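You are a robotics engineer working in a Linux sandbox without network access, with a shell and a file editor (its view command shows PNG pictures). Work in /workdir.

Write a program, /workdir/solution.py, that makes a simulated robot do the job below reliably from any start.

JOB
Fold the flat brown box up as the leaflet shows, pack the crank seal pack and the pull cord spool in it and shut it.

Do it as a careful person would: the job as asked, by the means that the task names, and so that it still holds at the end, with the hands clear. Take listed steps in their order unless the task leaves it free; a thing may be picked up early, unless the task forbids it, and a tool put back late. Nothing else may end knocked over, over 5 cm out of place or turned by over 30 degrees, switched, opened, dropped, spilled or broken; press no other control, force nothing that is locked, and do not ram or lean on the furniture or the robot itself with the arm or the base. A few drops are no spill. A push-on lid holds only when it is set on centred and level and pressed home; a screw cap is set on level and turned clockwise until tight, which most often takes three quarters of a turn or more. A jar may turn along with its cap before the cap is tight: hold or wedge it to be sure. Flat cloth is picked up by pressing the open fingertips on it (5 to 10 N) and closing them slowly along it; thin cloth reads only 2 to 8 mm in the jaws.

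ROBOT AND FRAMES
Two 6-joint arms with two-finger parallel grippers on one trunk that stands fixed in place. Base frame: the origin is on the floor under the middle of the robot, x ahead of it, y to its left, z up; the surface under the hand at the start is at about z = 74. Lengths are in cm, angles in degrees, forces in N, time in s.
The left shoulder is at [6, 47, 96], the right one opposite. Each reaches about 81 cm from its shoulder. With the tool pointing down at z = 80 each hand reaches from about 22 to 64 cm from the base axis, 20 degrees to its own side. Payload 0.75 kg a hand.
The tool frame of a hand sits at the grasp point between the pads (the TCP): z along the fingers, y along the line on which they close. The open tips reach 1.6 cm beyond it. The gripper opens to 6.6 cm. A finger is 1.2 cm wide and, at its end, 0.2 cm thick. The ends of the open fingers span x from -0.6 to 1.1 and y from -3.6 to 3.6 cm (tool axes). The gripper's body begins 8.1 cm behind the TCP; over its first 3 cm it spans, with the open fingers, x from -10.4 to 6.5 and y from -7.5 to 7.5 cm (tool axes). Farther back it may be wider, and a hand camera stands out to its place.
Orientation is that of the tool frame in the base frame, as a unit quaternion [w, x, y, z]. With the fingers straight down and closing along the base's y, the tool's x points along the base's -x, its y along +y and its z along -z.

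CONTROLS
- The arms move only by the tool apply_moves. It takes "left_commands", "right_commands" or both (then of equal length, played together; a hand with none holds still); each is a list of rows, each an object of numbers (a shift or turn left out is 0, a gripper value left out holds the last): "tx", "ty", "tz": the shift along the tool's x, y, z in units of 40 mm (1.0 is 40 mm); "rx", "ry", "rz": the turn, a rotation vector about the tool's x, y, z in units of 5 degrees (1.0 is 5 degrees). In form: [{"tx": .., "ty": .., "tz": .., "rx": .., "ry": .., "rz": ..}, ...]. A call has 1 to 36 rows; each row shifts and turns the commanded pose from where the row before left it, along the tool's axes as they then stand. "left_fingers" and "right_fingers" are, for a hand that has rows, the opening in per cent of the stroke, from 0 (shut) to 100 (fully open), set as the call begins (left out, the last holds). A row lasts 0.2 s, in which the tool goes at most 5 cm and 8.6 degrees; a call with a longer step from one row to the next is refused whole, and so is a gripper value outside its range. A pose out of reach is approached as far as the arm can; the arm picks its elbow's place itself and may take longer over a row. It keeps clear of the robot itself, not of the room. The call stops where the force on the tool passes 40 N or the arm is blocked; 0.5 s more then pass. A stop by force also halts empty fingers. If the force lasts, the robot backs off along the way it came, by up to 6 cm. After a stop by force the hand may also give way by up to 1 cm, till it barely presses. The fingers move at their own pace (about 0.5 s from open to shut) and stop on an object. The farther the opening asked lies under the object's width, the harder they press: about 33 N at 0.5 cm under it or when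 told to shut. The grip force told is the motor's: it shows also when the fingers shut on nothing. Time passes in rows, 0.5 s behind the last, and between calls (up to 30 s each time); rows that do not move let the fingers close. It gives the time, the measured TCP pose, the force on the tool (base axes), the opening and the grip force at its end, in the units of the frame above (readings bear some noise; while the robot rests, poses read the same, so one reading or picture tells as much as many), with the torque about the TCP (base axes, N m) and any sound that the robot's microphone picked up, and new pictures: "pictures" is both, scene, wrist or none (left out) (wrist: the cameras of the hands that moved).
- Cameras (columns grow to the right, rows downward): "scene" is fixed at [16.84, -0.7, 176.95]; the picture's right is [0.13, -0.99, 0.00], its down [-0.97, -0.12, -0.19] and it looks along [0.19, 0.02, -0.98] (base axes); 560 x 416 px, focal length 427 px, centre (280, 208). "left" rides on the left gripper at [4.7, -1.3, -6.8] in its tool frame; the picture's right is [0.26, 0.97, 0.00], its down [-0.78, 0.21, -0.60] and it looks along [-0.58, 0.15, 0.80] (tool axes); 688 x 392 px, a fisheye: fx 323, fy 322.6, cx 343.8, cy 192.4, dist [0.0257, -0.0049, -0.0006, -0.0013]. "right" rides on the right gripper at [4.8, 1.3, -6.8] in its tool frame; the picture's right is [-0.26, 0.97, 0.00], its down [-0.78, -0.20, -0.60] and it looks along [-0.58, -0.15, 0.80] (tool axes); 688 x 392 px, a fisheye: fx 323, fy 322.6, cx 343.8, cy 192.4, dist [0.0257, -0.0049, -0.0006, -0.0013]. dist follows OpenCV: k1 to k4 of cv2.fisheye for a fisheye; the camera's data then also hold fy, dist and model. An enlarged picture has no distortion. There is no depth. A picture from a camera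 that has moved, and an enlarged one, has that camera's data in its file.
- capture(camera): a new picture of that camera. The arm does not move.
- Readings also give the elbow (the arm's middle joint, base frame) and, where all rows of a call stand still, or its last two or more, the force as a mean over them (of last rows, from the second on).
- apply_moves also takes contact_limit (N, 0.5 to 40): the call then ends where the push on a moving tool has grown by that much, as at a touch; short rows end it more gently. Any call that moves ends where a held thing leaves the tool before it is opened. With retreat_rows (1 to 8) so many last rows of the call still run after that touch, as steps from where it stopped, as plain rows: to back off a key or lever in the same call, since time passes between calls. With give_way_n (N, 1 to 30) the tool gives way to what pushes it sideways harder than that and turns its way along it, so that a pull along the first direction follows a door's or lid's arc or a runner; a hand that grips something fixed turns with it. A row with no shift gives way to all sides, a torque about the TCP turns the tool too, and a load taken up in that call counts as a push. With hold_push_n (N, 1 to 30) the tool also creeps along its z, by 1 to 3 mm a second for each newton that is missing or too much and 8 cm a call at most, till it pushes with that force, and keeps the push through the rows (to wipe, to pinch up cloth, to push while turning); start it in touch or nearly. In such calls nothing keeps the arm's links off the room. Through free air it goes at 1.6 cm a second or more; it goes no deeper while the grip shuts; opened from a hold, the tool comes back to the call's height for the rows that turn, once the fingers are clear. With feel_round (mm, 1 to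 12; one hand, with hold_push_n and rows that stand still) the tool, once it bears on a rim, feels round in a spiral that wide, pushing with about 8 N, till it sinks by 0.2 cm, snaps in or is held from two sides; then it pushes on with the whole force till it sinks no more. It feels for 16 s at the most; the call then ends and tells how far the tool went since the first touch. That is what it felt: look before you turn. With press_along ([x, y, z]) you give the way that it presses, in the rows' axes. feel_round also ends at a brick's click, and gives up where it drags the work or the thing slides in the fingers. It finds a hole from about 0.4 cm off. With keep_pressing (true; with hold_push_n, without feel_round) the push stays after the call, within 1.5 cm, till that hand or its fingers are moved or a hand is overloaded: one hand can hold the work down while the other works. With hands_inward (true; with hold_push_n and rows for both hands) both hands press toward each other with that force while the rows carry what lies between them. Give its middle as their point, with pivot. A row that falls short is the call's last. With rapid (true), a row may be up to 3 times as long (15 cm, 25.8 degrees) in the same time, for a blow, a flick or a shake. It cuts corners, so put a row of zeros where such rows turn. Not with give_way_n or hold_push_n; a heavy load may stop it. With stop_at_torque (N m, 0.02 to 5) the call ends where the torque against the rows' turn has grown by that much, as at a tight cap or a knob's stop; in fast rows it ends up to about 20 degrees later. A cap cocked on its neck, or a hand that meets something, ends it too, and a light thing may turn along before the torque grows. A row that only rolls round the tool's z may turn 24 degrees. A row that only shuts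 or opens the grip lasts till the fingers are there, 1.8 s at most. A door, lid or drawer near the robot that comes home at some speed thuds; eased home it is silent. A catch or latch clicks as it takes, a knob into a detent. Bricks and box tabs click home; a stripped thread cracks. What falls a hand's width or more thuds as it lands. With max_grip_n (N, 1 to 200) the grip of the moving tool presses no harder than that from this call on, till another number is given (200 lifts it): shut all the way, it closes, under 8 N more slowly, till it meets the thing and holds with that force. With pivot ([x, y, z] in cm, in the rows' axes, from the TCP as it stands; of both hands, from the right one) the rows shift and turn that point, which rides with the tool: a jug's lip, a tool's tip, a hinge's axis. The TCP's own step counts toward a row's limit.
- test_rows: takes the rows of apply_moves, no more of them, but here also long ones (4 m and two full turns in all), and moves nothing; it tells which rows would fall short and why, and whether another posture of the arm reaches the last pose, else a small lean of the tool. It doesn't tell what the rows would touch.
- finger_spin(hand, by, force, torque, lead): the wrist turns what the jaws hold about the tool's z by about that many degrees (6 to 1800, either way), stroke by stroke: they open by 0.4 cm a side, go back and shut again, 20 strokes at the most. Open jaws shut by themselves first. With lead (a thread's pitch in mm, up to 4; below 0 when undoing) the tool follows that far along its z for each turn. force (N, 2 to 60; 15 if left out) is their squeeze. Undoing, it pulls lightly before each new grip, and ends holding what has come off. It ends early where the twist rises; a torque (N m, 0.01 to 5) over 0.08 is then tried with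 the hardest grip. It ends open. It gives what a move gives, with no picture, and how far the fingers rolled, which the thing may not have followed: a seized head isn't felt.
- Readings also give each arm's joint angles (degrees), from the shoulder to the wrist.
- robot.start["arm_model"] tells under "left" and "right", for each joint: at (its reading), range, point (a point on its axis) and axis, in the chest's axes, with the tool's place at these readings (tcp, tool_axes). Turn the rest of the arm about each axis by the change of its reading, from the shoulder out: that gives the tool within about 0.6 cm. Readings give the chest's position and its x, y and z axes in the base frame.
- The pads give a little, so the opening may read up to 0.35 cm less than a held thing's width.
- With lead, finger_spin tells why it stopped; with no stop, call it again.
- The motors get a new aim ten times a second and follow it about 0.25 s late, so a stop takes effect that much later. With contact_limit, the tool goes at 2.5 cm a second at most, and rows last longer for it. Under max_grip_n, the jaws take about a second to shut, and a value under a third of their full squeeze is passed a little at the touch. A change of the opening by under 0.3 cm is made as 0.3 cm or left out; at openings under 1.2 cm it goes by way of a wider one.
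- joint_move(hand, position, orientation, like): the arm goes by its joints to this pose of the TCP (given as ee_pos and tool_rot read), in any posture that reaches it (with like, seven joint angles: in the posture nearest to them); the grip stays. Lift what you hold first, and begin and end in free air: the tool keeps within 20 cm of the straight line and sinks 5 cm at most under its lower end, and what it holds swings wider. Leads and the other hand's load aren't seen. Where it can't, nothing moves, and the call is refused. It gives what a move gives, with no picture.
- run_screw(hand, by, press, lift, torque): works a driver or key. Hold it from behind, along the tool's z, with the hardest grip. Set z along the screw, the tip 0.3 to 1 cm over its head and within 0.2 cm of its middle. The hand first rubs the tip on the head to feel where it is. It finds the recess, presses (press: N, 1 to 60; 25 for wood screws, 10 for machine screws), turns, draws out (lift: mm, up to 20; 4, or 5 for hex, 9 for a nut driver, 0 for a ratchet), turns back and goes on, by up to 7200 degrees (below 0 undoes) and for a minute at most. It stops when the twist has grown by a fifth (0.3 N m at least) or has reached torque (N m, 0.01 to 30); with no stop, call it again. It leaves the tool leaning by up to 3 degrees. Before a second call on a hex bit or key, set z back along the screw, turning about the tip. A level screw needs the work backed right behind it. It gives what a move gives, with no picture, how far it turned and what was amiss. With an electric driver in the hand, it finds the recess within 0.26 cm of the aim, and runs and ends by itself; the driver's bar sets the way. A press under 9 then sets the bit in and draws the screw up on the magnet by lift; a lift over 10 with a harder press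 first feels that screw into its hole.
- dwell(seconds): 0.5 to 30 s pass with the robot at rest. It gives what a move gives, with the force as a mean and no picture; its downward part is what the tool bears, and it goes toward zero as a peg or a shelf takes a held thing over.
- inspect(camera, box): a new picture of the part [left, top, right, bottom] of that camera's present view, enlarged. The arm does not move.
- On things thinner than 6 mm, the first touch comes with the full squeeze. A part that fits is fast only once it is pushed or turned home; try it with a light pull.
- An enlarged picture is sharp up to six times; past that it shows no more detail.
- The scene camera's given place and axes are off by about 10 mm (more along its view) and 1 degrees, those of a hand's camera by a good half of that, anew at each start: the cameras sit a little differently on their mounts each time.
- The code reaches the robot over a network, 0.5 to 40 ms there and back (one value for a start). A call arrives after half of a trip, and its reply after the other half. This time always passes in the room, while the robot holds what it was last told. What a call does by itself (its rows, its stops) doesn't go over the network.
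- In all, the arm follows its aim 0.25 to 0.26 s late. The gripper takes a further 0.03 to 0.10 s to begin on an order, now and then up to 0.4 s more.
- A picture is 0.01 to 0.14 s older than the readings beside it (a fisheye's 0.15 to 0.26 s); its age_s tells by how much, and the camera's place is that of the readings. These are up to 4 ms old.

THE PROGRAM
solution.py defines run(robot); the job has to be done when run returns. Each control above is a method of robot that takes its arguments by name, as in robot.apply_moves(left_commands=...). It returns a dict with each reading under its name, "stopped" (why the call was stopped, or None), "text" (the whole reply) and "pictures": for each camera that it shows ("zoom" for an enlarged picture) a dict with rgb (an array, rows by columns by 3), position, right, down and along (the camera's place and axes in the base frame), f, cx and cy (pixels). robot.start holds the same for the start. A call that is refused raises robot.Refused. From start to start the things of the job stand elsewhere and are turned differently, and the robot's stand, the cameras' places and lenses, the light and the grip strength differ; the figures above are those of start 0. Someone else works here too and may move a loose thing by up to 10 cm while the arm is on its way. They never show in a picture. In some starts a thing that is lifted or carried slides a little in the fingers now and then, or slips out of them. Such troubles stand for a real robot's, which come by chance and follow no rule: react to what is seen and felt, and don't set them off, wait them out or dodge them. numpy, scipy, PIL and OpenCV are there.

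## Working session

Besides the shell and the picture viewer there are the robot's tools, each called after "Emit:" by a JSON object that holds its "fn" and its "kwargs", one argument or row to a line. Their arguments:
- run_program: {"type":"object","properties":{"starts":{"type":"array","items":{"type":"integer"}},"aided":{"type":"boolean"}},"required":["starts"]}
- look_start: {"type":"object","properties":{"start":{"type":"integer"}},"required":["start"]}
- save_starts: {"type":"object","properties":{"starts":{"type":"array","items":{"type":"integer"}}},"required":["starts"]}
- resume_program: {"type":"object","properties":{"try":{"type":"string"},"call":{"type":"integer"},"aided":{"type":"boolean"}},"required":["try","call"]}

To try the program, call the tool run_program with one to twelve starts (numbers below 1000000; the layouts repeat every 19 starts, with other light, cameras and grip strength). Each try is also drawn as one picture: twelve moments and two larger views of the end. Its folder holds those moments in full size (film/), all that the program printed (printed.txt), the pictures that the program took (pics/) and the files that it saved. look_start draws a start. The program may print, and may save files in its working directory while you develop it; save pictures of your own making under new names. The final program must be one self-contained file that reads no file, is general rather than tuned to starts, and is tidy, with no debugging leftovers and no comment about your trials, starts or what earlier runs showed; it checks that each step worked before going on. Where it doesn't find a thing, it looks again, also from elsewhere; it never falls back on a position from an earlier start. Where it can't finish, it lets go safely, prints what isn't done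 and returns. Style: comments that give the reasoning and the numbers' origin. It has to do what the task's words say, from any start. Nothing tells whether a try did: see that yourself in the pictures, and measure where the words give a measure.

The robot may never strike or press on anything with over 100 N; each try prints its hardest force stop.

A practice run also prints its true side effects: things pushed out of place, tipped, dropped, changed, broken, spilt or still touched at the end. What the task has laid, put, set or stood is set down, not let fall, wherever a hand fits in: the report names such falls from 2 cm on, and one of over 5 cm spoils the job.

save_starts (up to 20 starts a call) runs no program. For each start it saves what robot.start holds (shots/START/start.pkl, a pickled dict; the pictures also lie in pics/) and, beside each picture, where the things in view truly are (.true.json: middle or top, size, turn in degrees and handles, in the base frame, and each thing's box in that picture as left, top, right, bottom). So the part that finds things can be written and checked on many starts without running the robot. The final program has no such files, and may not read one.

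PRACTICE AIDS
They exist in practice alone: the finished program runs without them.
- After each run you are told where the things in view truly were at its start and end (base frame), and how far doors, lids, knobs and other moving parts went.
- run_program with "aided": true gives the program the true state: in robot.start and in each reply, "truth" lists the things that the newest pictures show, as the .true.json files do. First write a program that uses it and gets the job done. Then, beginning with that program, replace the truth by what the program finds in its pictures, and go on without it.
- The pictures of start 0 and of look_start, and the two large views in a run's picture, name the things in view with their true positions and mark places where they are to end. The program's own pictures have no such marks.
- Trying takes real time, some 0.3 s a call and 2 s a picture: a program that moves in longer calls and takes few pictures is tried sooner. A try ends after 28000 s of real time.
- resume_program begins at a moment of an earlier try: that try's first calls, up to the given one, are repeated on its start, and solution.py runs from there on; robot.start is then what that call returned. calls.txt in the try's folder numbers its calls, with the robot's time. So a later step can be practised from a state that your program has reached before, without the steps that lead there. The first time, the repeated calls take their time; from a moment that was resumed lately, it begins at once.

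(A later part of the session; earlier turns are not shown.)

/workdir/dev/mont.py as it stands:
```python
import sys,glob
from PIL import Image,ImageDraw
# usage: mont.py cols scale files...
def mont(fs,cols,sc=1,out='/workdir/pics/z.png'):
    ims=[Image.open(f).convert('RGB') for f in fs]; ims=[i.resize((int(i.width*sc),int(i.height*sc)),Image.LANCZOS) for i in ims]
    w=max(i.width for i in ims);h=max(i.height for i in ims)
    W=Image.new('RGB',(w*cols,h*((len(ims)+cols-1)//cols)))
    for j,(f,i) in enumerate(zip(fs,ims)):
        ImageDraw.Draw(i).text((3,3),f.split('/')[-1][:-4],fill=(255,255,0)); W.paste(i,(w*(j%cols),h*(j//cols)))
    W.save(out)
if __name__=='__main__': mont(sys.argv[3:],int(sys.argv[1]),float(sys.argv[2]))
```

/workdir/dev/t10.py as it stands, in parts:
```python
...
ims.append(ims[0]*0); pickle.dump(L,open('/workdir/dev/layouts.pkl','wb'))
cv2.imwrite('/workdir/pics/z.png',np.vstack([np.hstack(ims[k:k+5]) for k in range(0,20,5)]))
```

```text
start 134: the program ran to its end; ended at 872 s after 527 calls; force stops 0; side effects: none; picture: runs/071_start134/film.png
truly, at the start (base frame, cm): flat brown box middle [32.0, 11.5, 74.1], turned 2.0 degrees; crank seal pack middle [30.2, -30.9, 74.9], turned -1.0 degrees; flat brown box inside top [32.0, 11.6, 74.3], turned 2.0 degrees; pull cord spool middle [34.4, -18.1, 75.0], turned -73.0 degrees; flat brown box front wall middle [32.4, 0.9, 74.1], turned to -0.0 degrees (shut 90.0, open 0.0); flat brown box left side middle [20.5, 11.1, 74.1], turned to -0.0 degrees (shut 90.0, open 0.0); flat brown box left front ear middle [20.8, 0.9, 74.1], turned to -0.0 degrees (shut 90.0, open 0.0); flat brown box wall top middle [32.4, -2.3, 74.1], turned to -0.0 degrees (shut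 90.0, open 0.0); flat brown box inner wall middle [32.5, -5.5, 74.1], turned to -0.0 degrees (shut 90.0, open 0.0); flat brown box back wall middle [31.7, 22.0, 74.1], turned to -0.0 degrees (shut 90.0, open 0.0); flat brown box left back ear middle [20.2, 21.4, 74.1], turned to 0.0 degrees (shut 90.0, open 0.0); flat brown box right side middle [43.6, 11.8, 74.1], turned to -0.0 degrees (shut 90.0, open 0.0); flat brown box right front ear middle [43.9, 1.5, 74.1], turned to -0.0 degrees (shut 90.0, open 0.0); flat brown box right back ear middle [43.3, 22.1, 74.1], turned to 0.0 degrees (shut 90.0, open 0.0); flat brown box lid middle [31.4, 32.1, 74.1], turned to 0.0 degrees (shut 90.0, open 0.0); flat brown box left lid wing middle [21.0, 32.1, 74.1], turned to 0.0 degrees (shut 90.0, open 0.0)
truly, at the end (base frame, cm): flat brown box inside top [36.1, 0.4, 74.3], turned -10.0 degrees; flat brown box wall top middle [34.8, -7.0, 80.0], turned to 81.1 degrees (shut 90.0, open 0.0); flat brown box left back ear middle [31.8, 8.5, 77.1], turned to 89.5 degrees (shut 90.0, open 0.0); flat brown box front wall middle [34.7, -7.3, 77.1], turned to 89.6 degrees (shut 90.0, open 0.0); flat brown box back wall middle [37.5, 7.9, 77.1], turned to 87.9 degrees (shut 90.0, open 0.0); flat brown box inner wall middle [34.8, -6.6, 77.2], turned to 98.1 degrees (shut 90.0, open 0.0); flat brown box lid flap middle [34.9, -6.2, 77.1], turned to 86.2 degrees (shut 90.0, open 0.0)
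truly, parts that move: flat brown box front wall turns from 90 (shut) to 0 (open) degrees: -0 at the start, -0.5 to 90.5 on the way, 89.6 at the end; flat brown box left side turns from 90 (shut) to 0 (open) degrees: -0 at the start, -0 to 154.7 on the way, 89.9 at the end; flat brown box left front ear turns from 90 (shut) to 0 (open) degrees: -0 at the start, -57.4 to 155.6 on the way, 89.6 at the end; flat brown box wall top turns from 90 (shut) to 0 (open) degrees: -0 at the start, -0.6 to 98.3 on the way, 81.1 at the end; flat brown box inner wall turns from 90 (shut) to 0 (open) degrees: -0 at the start, -0 to 109.4 on the way, 98.1 at the end; flat brown box back wall turns from 90 (shut) to 0 (open) degrees: -0 at the start, -1.5 to 90.4 on the way, 87.9 at the end; flat brown box left back ear turns from 90 (shut) to 0 (open) degrees: 0 at the start, -57.4 to 155.5 on the way, 89.5 at the end; flat brown box right side turns from 90 (shut) to 0 (open) degrees: -0 at the start, -0 to 155.9 on the way, 90 at the end
The box is folded, packed and shut.

start 135: the program ran to its end; ended at 1119 s after 655 calls; force stops 0; side effects: none; picture: runs/071_start135/film.png
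truly, at the start (base frame, cm): flat brown box middle [44.1, 25.6, 74.1], turned 21.0 degrees; crank seal pack middle [28.1, -4.4, 74.9], turned 32.0 degrees; flat brown box inside top [44.1, 25.7, 74.3], turned 21.0 degrees; pull cord spool middle [52.5, -3.3, 75.0], turned 89.0 degrees; flat brown box back wall middle [40.3, 35.4, 74.1], turned to -0.0 degrees (shut 90.0, open 0.0); flat brown box left back ear middle [29.7, 31.0, 74.1], turned to 0.0 degrees (shut 90.0, open 0.0); flat brown box left side middle [33.4, 21.4, 74.1], turned to -0.0 degrees (shut 90.0, open 0.0); flat brown box lid middle [36.7, 44.8, 74.1], turned to 0.0 degrees (shut 90.0, open 0.0); flat brown box left lid wing middle [26.9, 41.3, 74.1], turned to 0.0 degrees (shut 90.0, open 0.0); flat brown box right back ear middle [51.2, 39.3, 74.1], turned to 0.0 degrees (shut 90.0, open 0.0); flat brown box right side middle [54.9, 29.7, 74.1], turned to -0.0 degrees (shut 90.0, open 0.0); flat brown box front wall middle [48.0, 15.7, 74.1], turned to -0.0 degrees (shut 90.0, open 0.0); flat brown box left front ear middle [37.1, 11.8, 74.1], turned to -0.0 degrees (shut 90.0, open 0.0); flat brown box right lid wing middle [46.3, 48.9, 74.1], turned to 0.0 degrees (shut 90.0, open 0.0); flat brown box wall top middle [49.1, 12.7, 74.1], turned to -0.0 degrees (shut 90.0, open 0.0); flat brown box lid flap middle [33.2, 53.7, 74.1], turned to 0.0 degrees (shut 90.0, open 0.0)
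truly, at the end (base frame, cm): flat brown box inside top [35.3, 0.0, 74.3], turned -11.0 degrees; flat brown box wall top middle [34.0, -7.4, 80.0], turned to 80.7 degrees (shut 90.0, open 0.0); flat brown box left back ear middle [31.1, 8.1, 77.1], turned to 89.5 degrees (shut 90.0, open 0.0); flat brown box front wall middle [33.9, -7.7, 77.1], turned to 89.6 degrees (shut 90.0, open 0.0); flat brown box inner wall middle [34.0, -7.0, 77.2], turned to 98.7 degrees (shut 90.0, open 0.0); flat brown box back wall middle [36.8, 7.5, 77.1], turned to 87.9 degrees (shut 90.0, open 0.0)
truly, parts that move: flat brown box back wall turns from 90 (shut) to 0 (open) degrees: -0 at the start, -0.4 to 90.4 on the way, 87.9 at the end; flat brown box left back ear turns from 90 (shut) to 0 (open) degrees: 0 at the start, -57.3 to 155.4 on the way, 89.5 at the end; flat brown box left side turns from 90 (shut) to 0 (open) degrees: -0 at the start, -0 to 154.7 on the way, 90 at the end; flat brown box lid turns from 90 (shut) to 0 (open) degrees: 0 at the start, -14.6 to 94 on the way, 94 at the end; flat brown box left lid wing turns from 90 (shut) to 0 (open) degrees: 0 at the start, 0 to 165.1 on the way, 94.2 at the end; flat brown box right back ear turns from 90 (shut) to 0 (open) degrees: 0 at the start, -61.1 to 153.1 on the way, 89.4 at the end; flat brown box right side turns from 90 (shut) to 0 (open) degrees: -0 at the start, -0 to 155.9 on the way, 90 at the end; flat brown box front wall turns from 90 (shut) to 0 (open) degrees: -0 at the start, -0.2 to 90.5 on the way, 89.6 at the end
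The box is folded, packed and shut.
```

```bash
cd /workdir; cmp solution.py /tmp/final_070.py && cmp solution.py runs/071_start135/solution.py && echo same; cat > /tmp/m3.py <<'E'
import glob,sys,cv2,numpy as np
run=sys.argv[1]; tiles=[]
for d in sorted(glob.glob(f'runs/{run}_start*')):
    S=sorted(glob.glob(d+'/pics/*_scene.png')); a=cv2.imread(S[-3]); b=cv2.imread(sorted(glob.glob(d+'/film/*.png'))[-1]); b=cv2.resize(b,a.shape[1::-1])
    h=cv2.cvtColor(a,cv2.COLOR_BGR2HSV); m=((h[...,0]<14)&(h[...,1]>170)&(h[...,2]>150)).astype('u1'); n,l,st,c=cv2.connectedComponentsWithStats(cv2.erode(m,np.ones((3,3))))
    x,y=c[1+st[1:,4].argmax()].astype(int) if n>1 else (280,200); x=int(np.clip(x,90,470)); y=int(np.clip(y,90,326)); out=[]
    for im in (a,b):
        t=cv2.resize(im[y-90:y+90,x-90:x+90],(250,250)); cv2.putText(t,d[-3:],(3,16),0,.55,(0,255,255),2); out.append(t)
    tiles.append(np.hstack(out))
cv2.imwrite('pics/z.png',np.vstack([np.hstack(tiles[i:i+3]) for i in range(0,len(tiles),3)]))
E
python3 /tmp/m3.py 071; for d in runs/07[01]_start*; do grep -H Trouble $d/printed.txt | cut -c1-150; done; head -3 runs/071_start132/calls.txt; grep -v "apply_moves$\|capture$\|dwell$" runs/071_start132/calls.txt | head
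```

```text
same
runs/070_start114/printed.txt:Trouble: the right hand's grip reads 0.04 cm
runs/070_start116/printed.txt:Trouble: the right hand has met something
runs/070_start122/printed.txt:Trouble: the right hand's grip reads 0.0 cm
runs/071_start131/printed.txt:Trouble: sliding the box was stopped
runs/071_start131/printed.txt:Trouble: the left hand was stopped (stopped in row 2 (right hand): the force on the tool passed its limit at 40 N (the r
1 3.2 s apply_moves
2 4.3 s apply_moves
3 5.3 s dwell
```

View /workdir/pics/z.png

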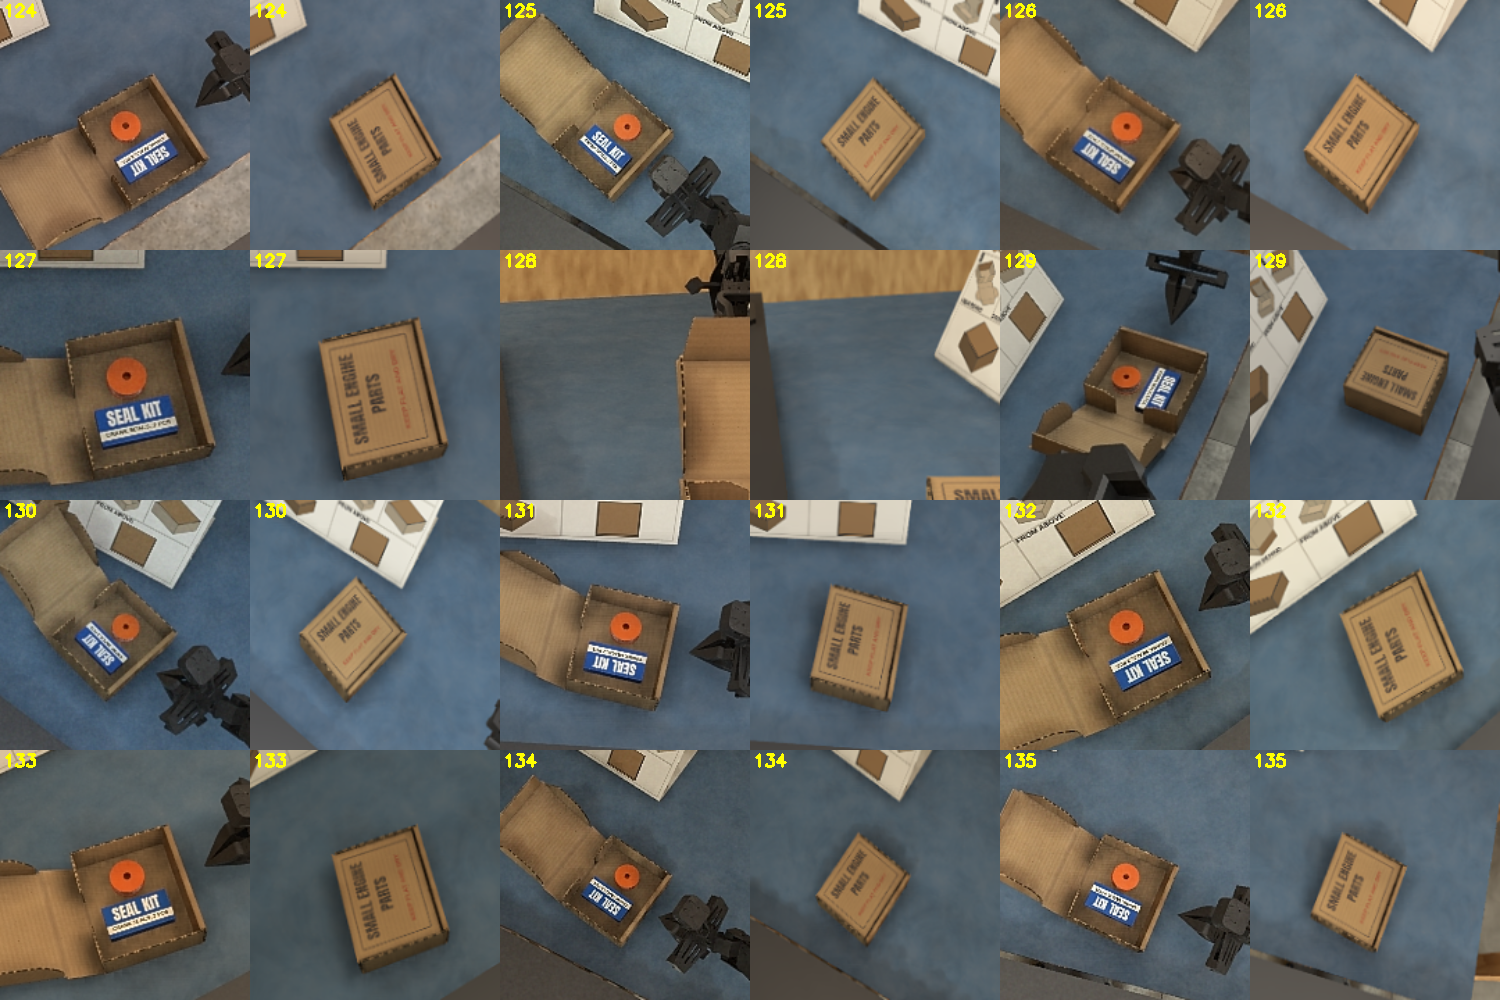

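View /workdir/runs/071_start128/film.png

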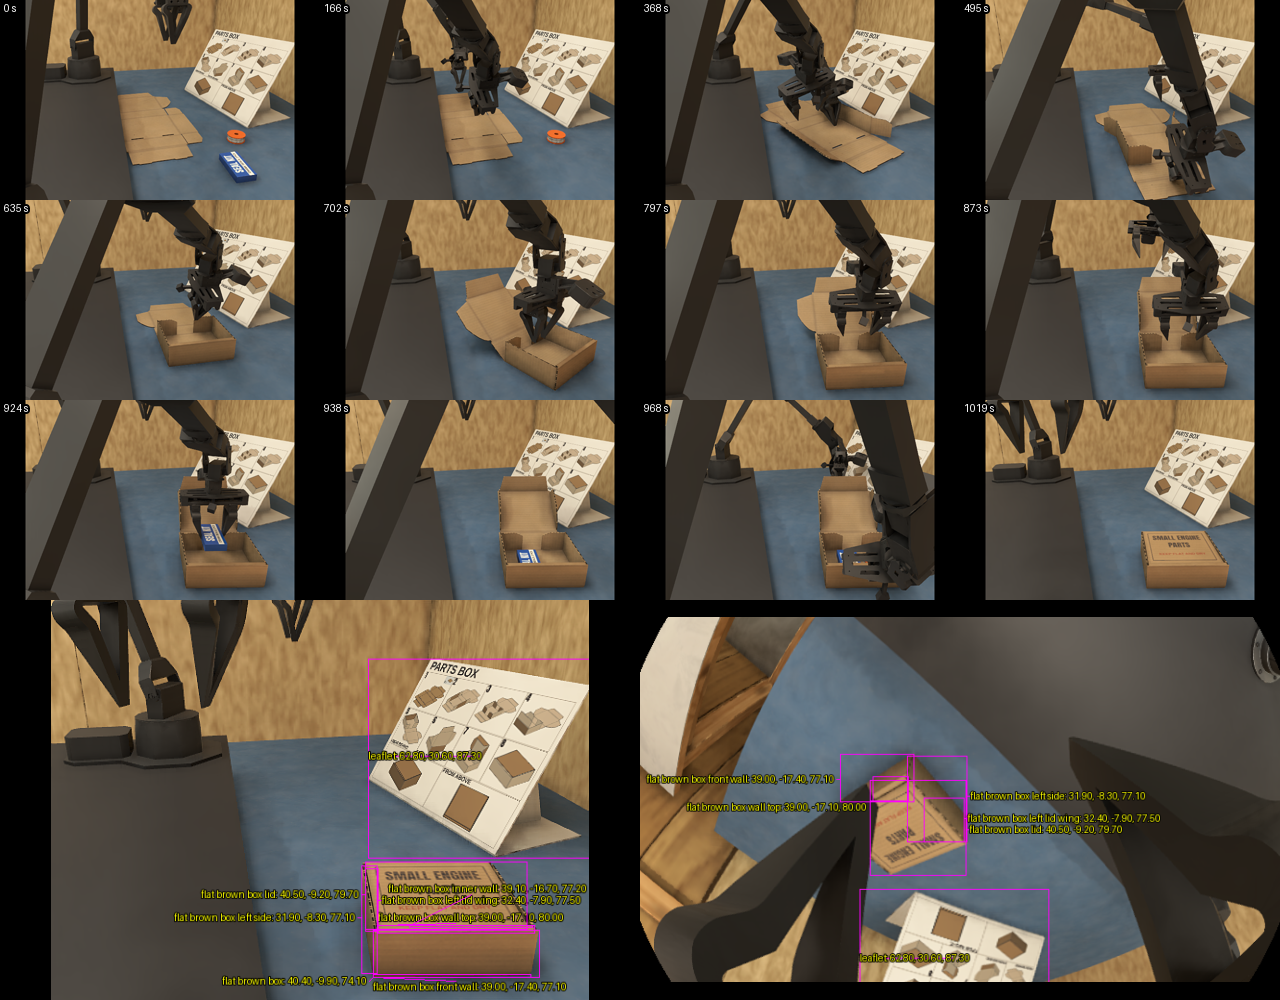

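```bash
cd /workdir && head -20 solution.py; grep -n -i -E "truth|#dev|\blog\(|pickle|\bopen\(|imwrite|checkpoint|trial|start [0-9]|run 0[0-9]|TODO" solution.py; python3 -m py_compile solution.py && cmp solution.py runs/071_start128/solution.py && echo "unchanged since the tries"
```

```text
"""Fold the flat box as its leaflet shows, pack the seal pack and the spool, and shut the lid.

The box is kept as a model of hinged panels that is fitted to the pictures before and after every
step. The same fit measures how far the hands truly lie from where they are read. A planner slides
the box to where the arms reach the next steps; one hand then holds it down while the other folds.
Lengths are in cm, angles in degrees, forces in N.
"""
import contextlib
import copy
import functools
import itertools
import re

import cv2
import numpy as np
from scipy.ndimage import map_coordinates
from scipy.spatial.distance import cdist
from scipy.spatial.transform import Rotation


483:            v = np.log(self.sample(self.light, line) + 20)
2516:        self.todo = all_steps()
2521:        orders = self.todo, self.todo[2:4] + self.todo[:2] + self.todo[4:]
2522:        self.todo = min(orders, key=lambda steps: self.planner.plan(steps, self.scene.angles, self.scene.place)[0])
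2525:        while self.todo:
2526:            step = self.todo[0]
2528:            self.todo.pop(0)
2545:            cost, places, aside = planner.plan(self.todo, angles, place)
2660:    if job.todo:
2661:        print("Not done:", "; ".join(step.title for step in job.todo))
unchanged since the tries
```

```bash
cd /workdir && F=$(ls runs/071_start128/pics/*_right.png | tail -6 | head -4); echo $F; python3 dev/mont.py 2 0.8 $F
```

```text
runs/071_start128/pics/570_right.png runs/071_start128/pics/576_right.png runs/071_start128/pics/589_right.png runs/071_start128/pics/595_right.png
```

View /workdir/pics/z.png

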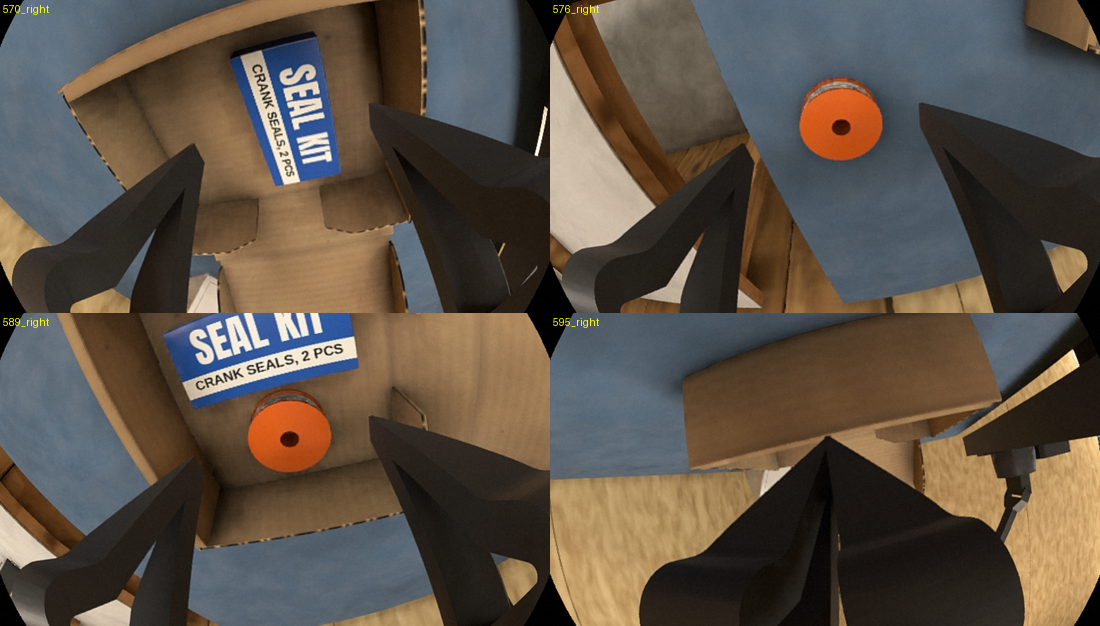

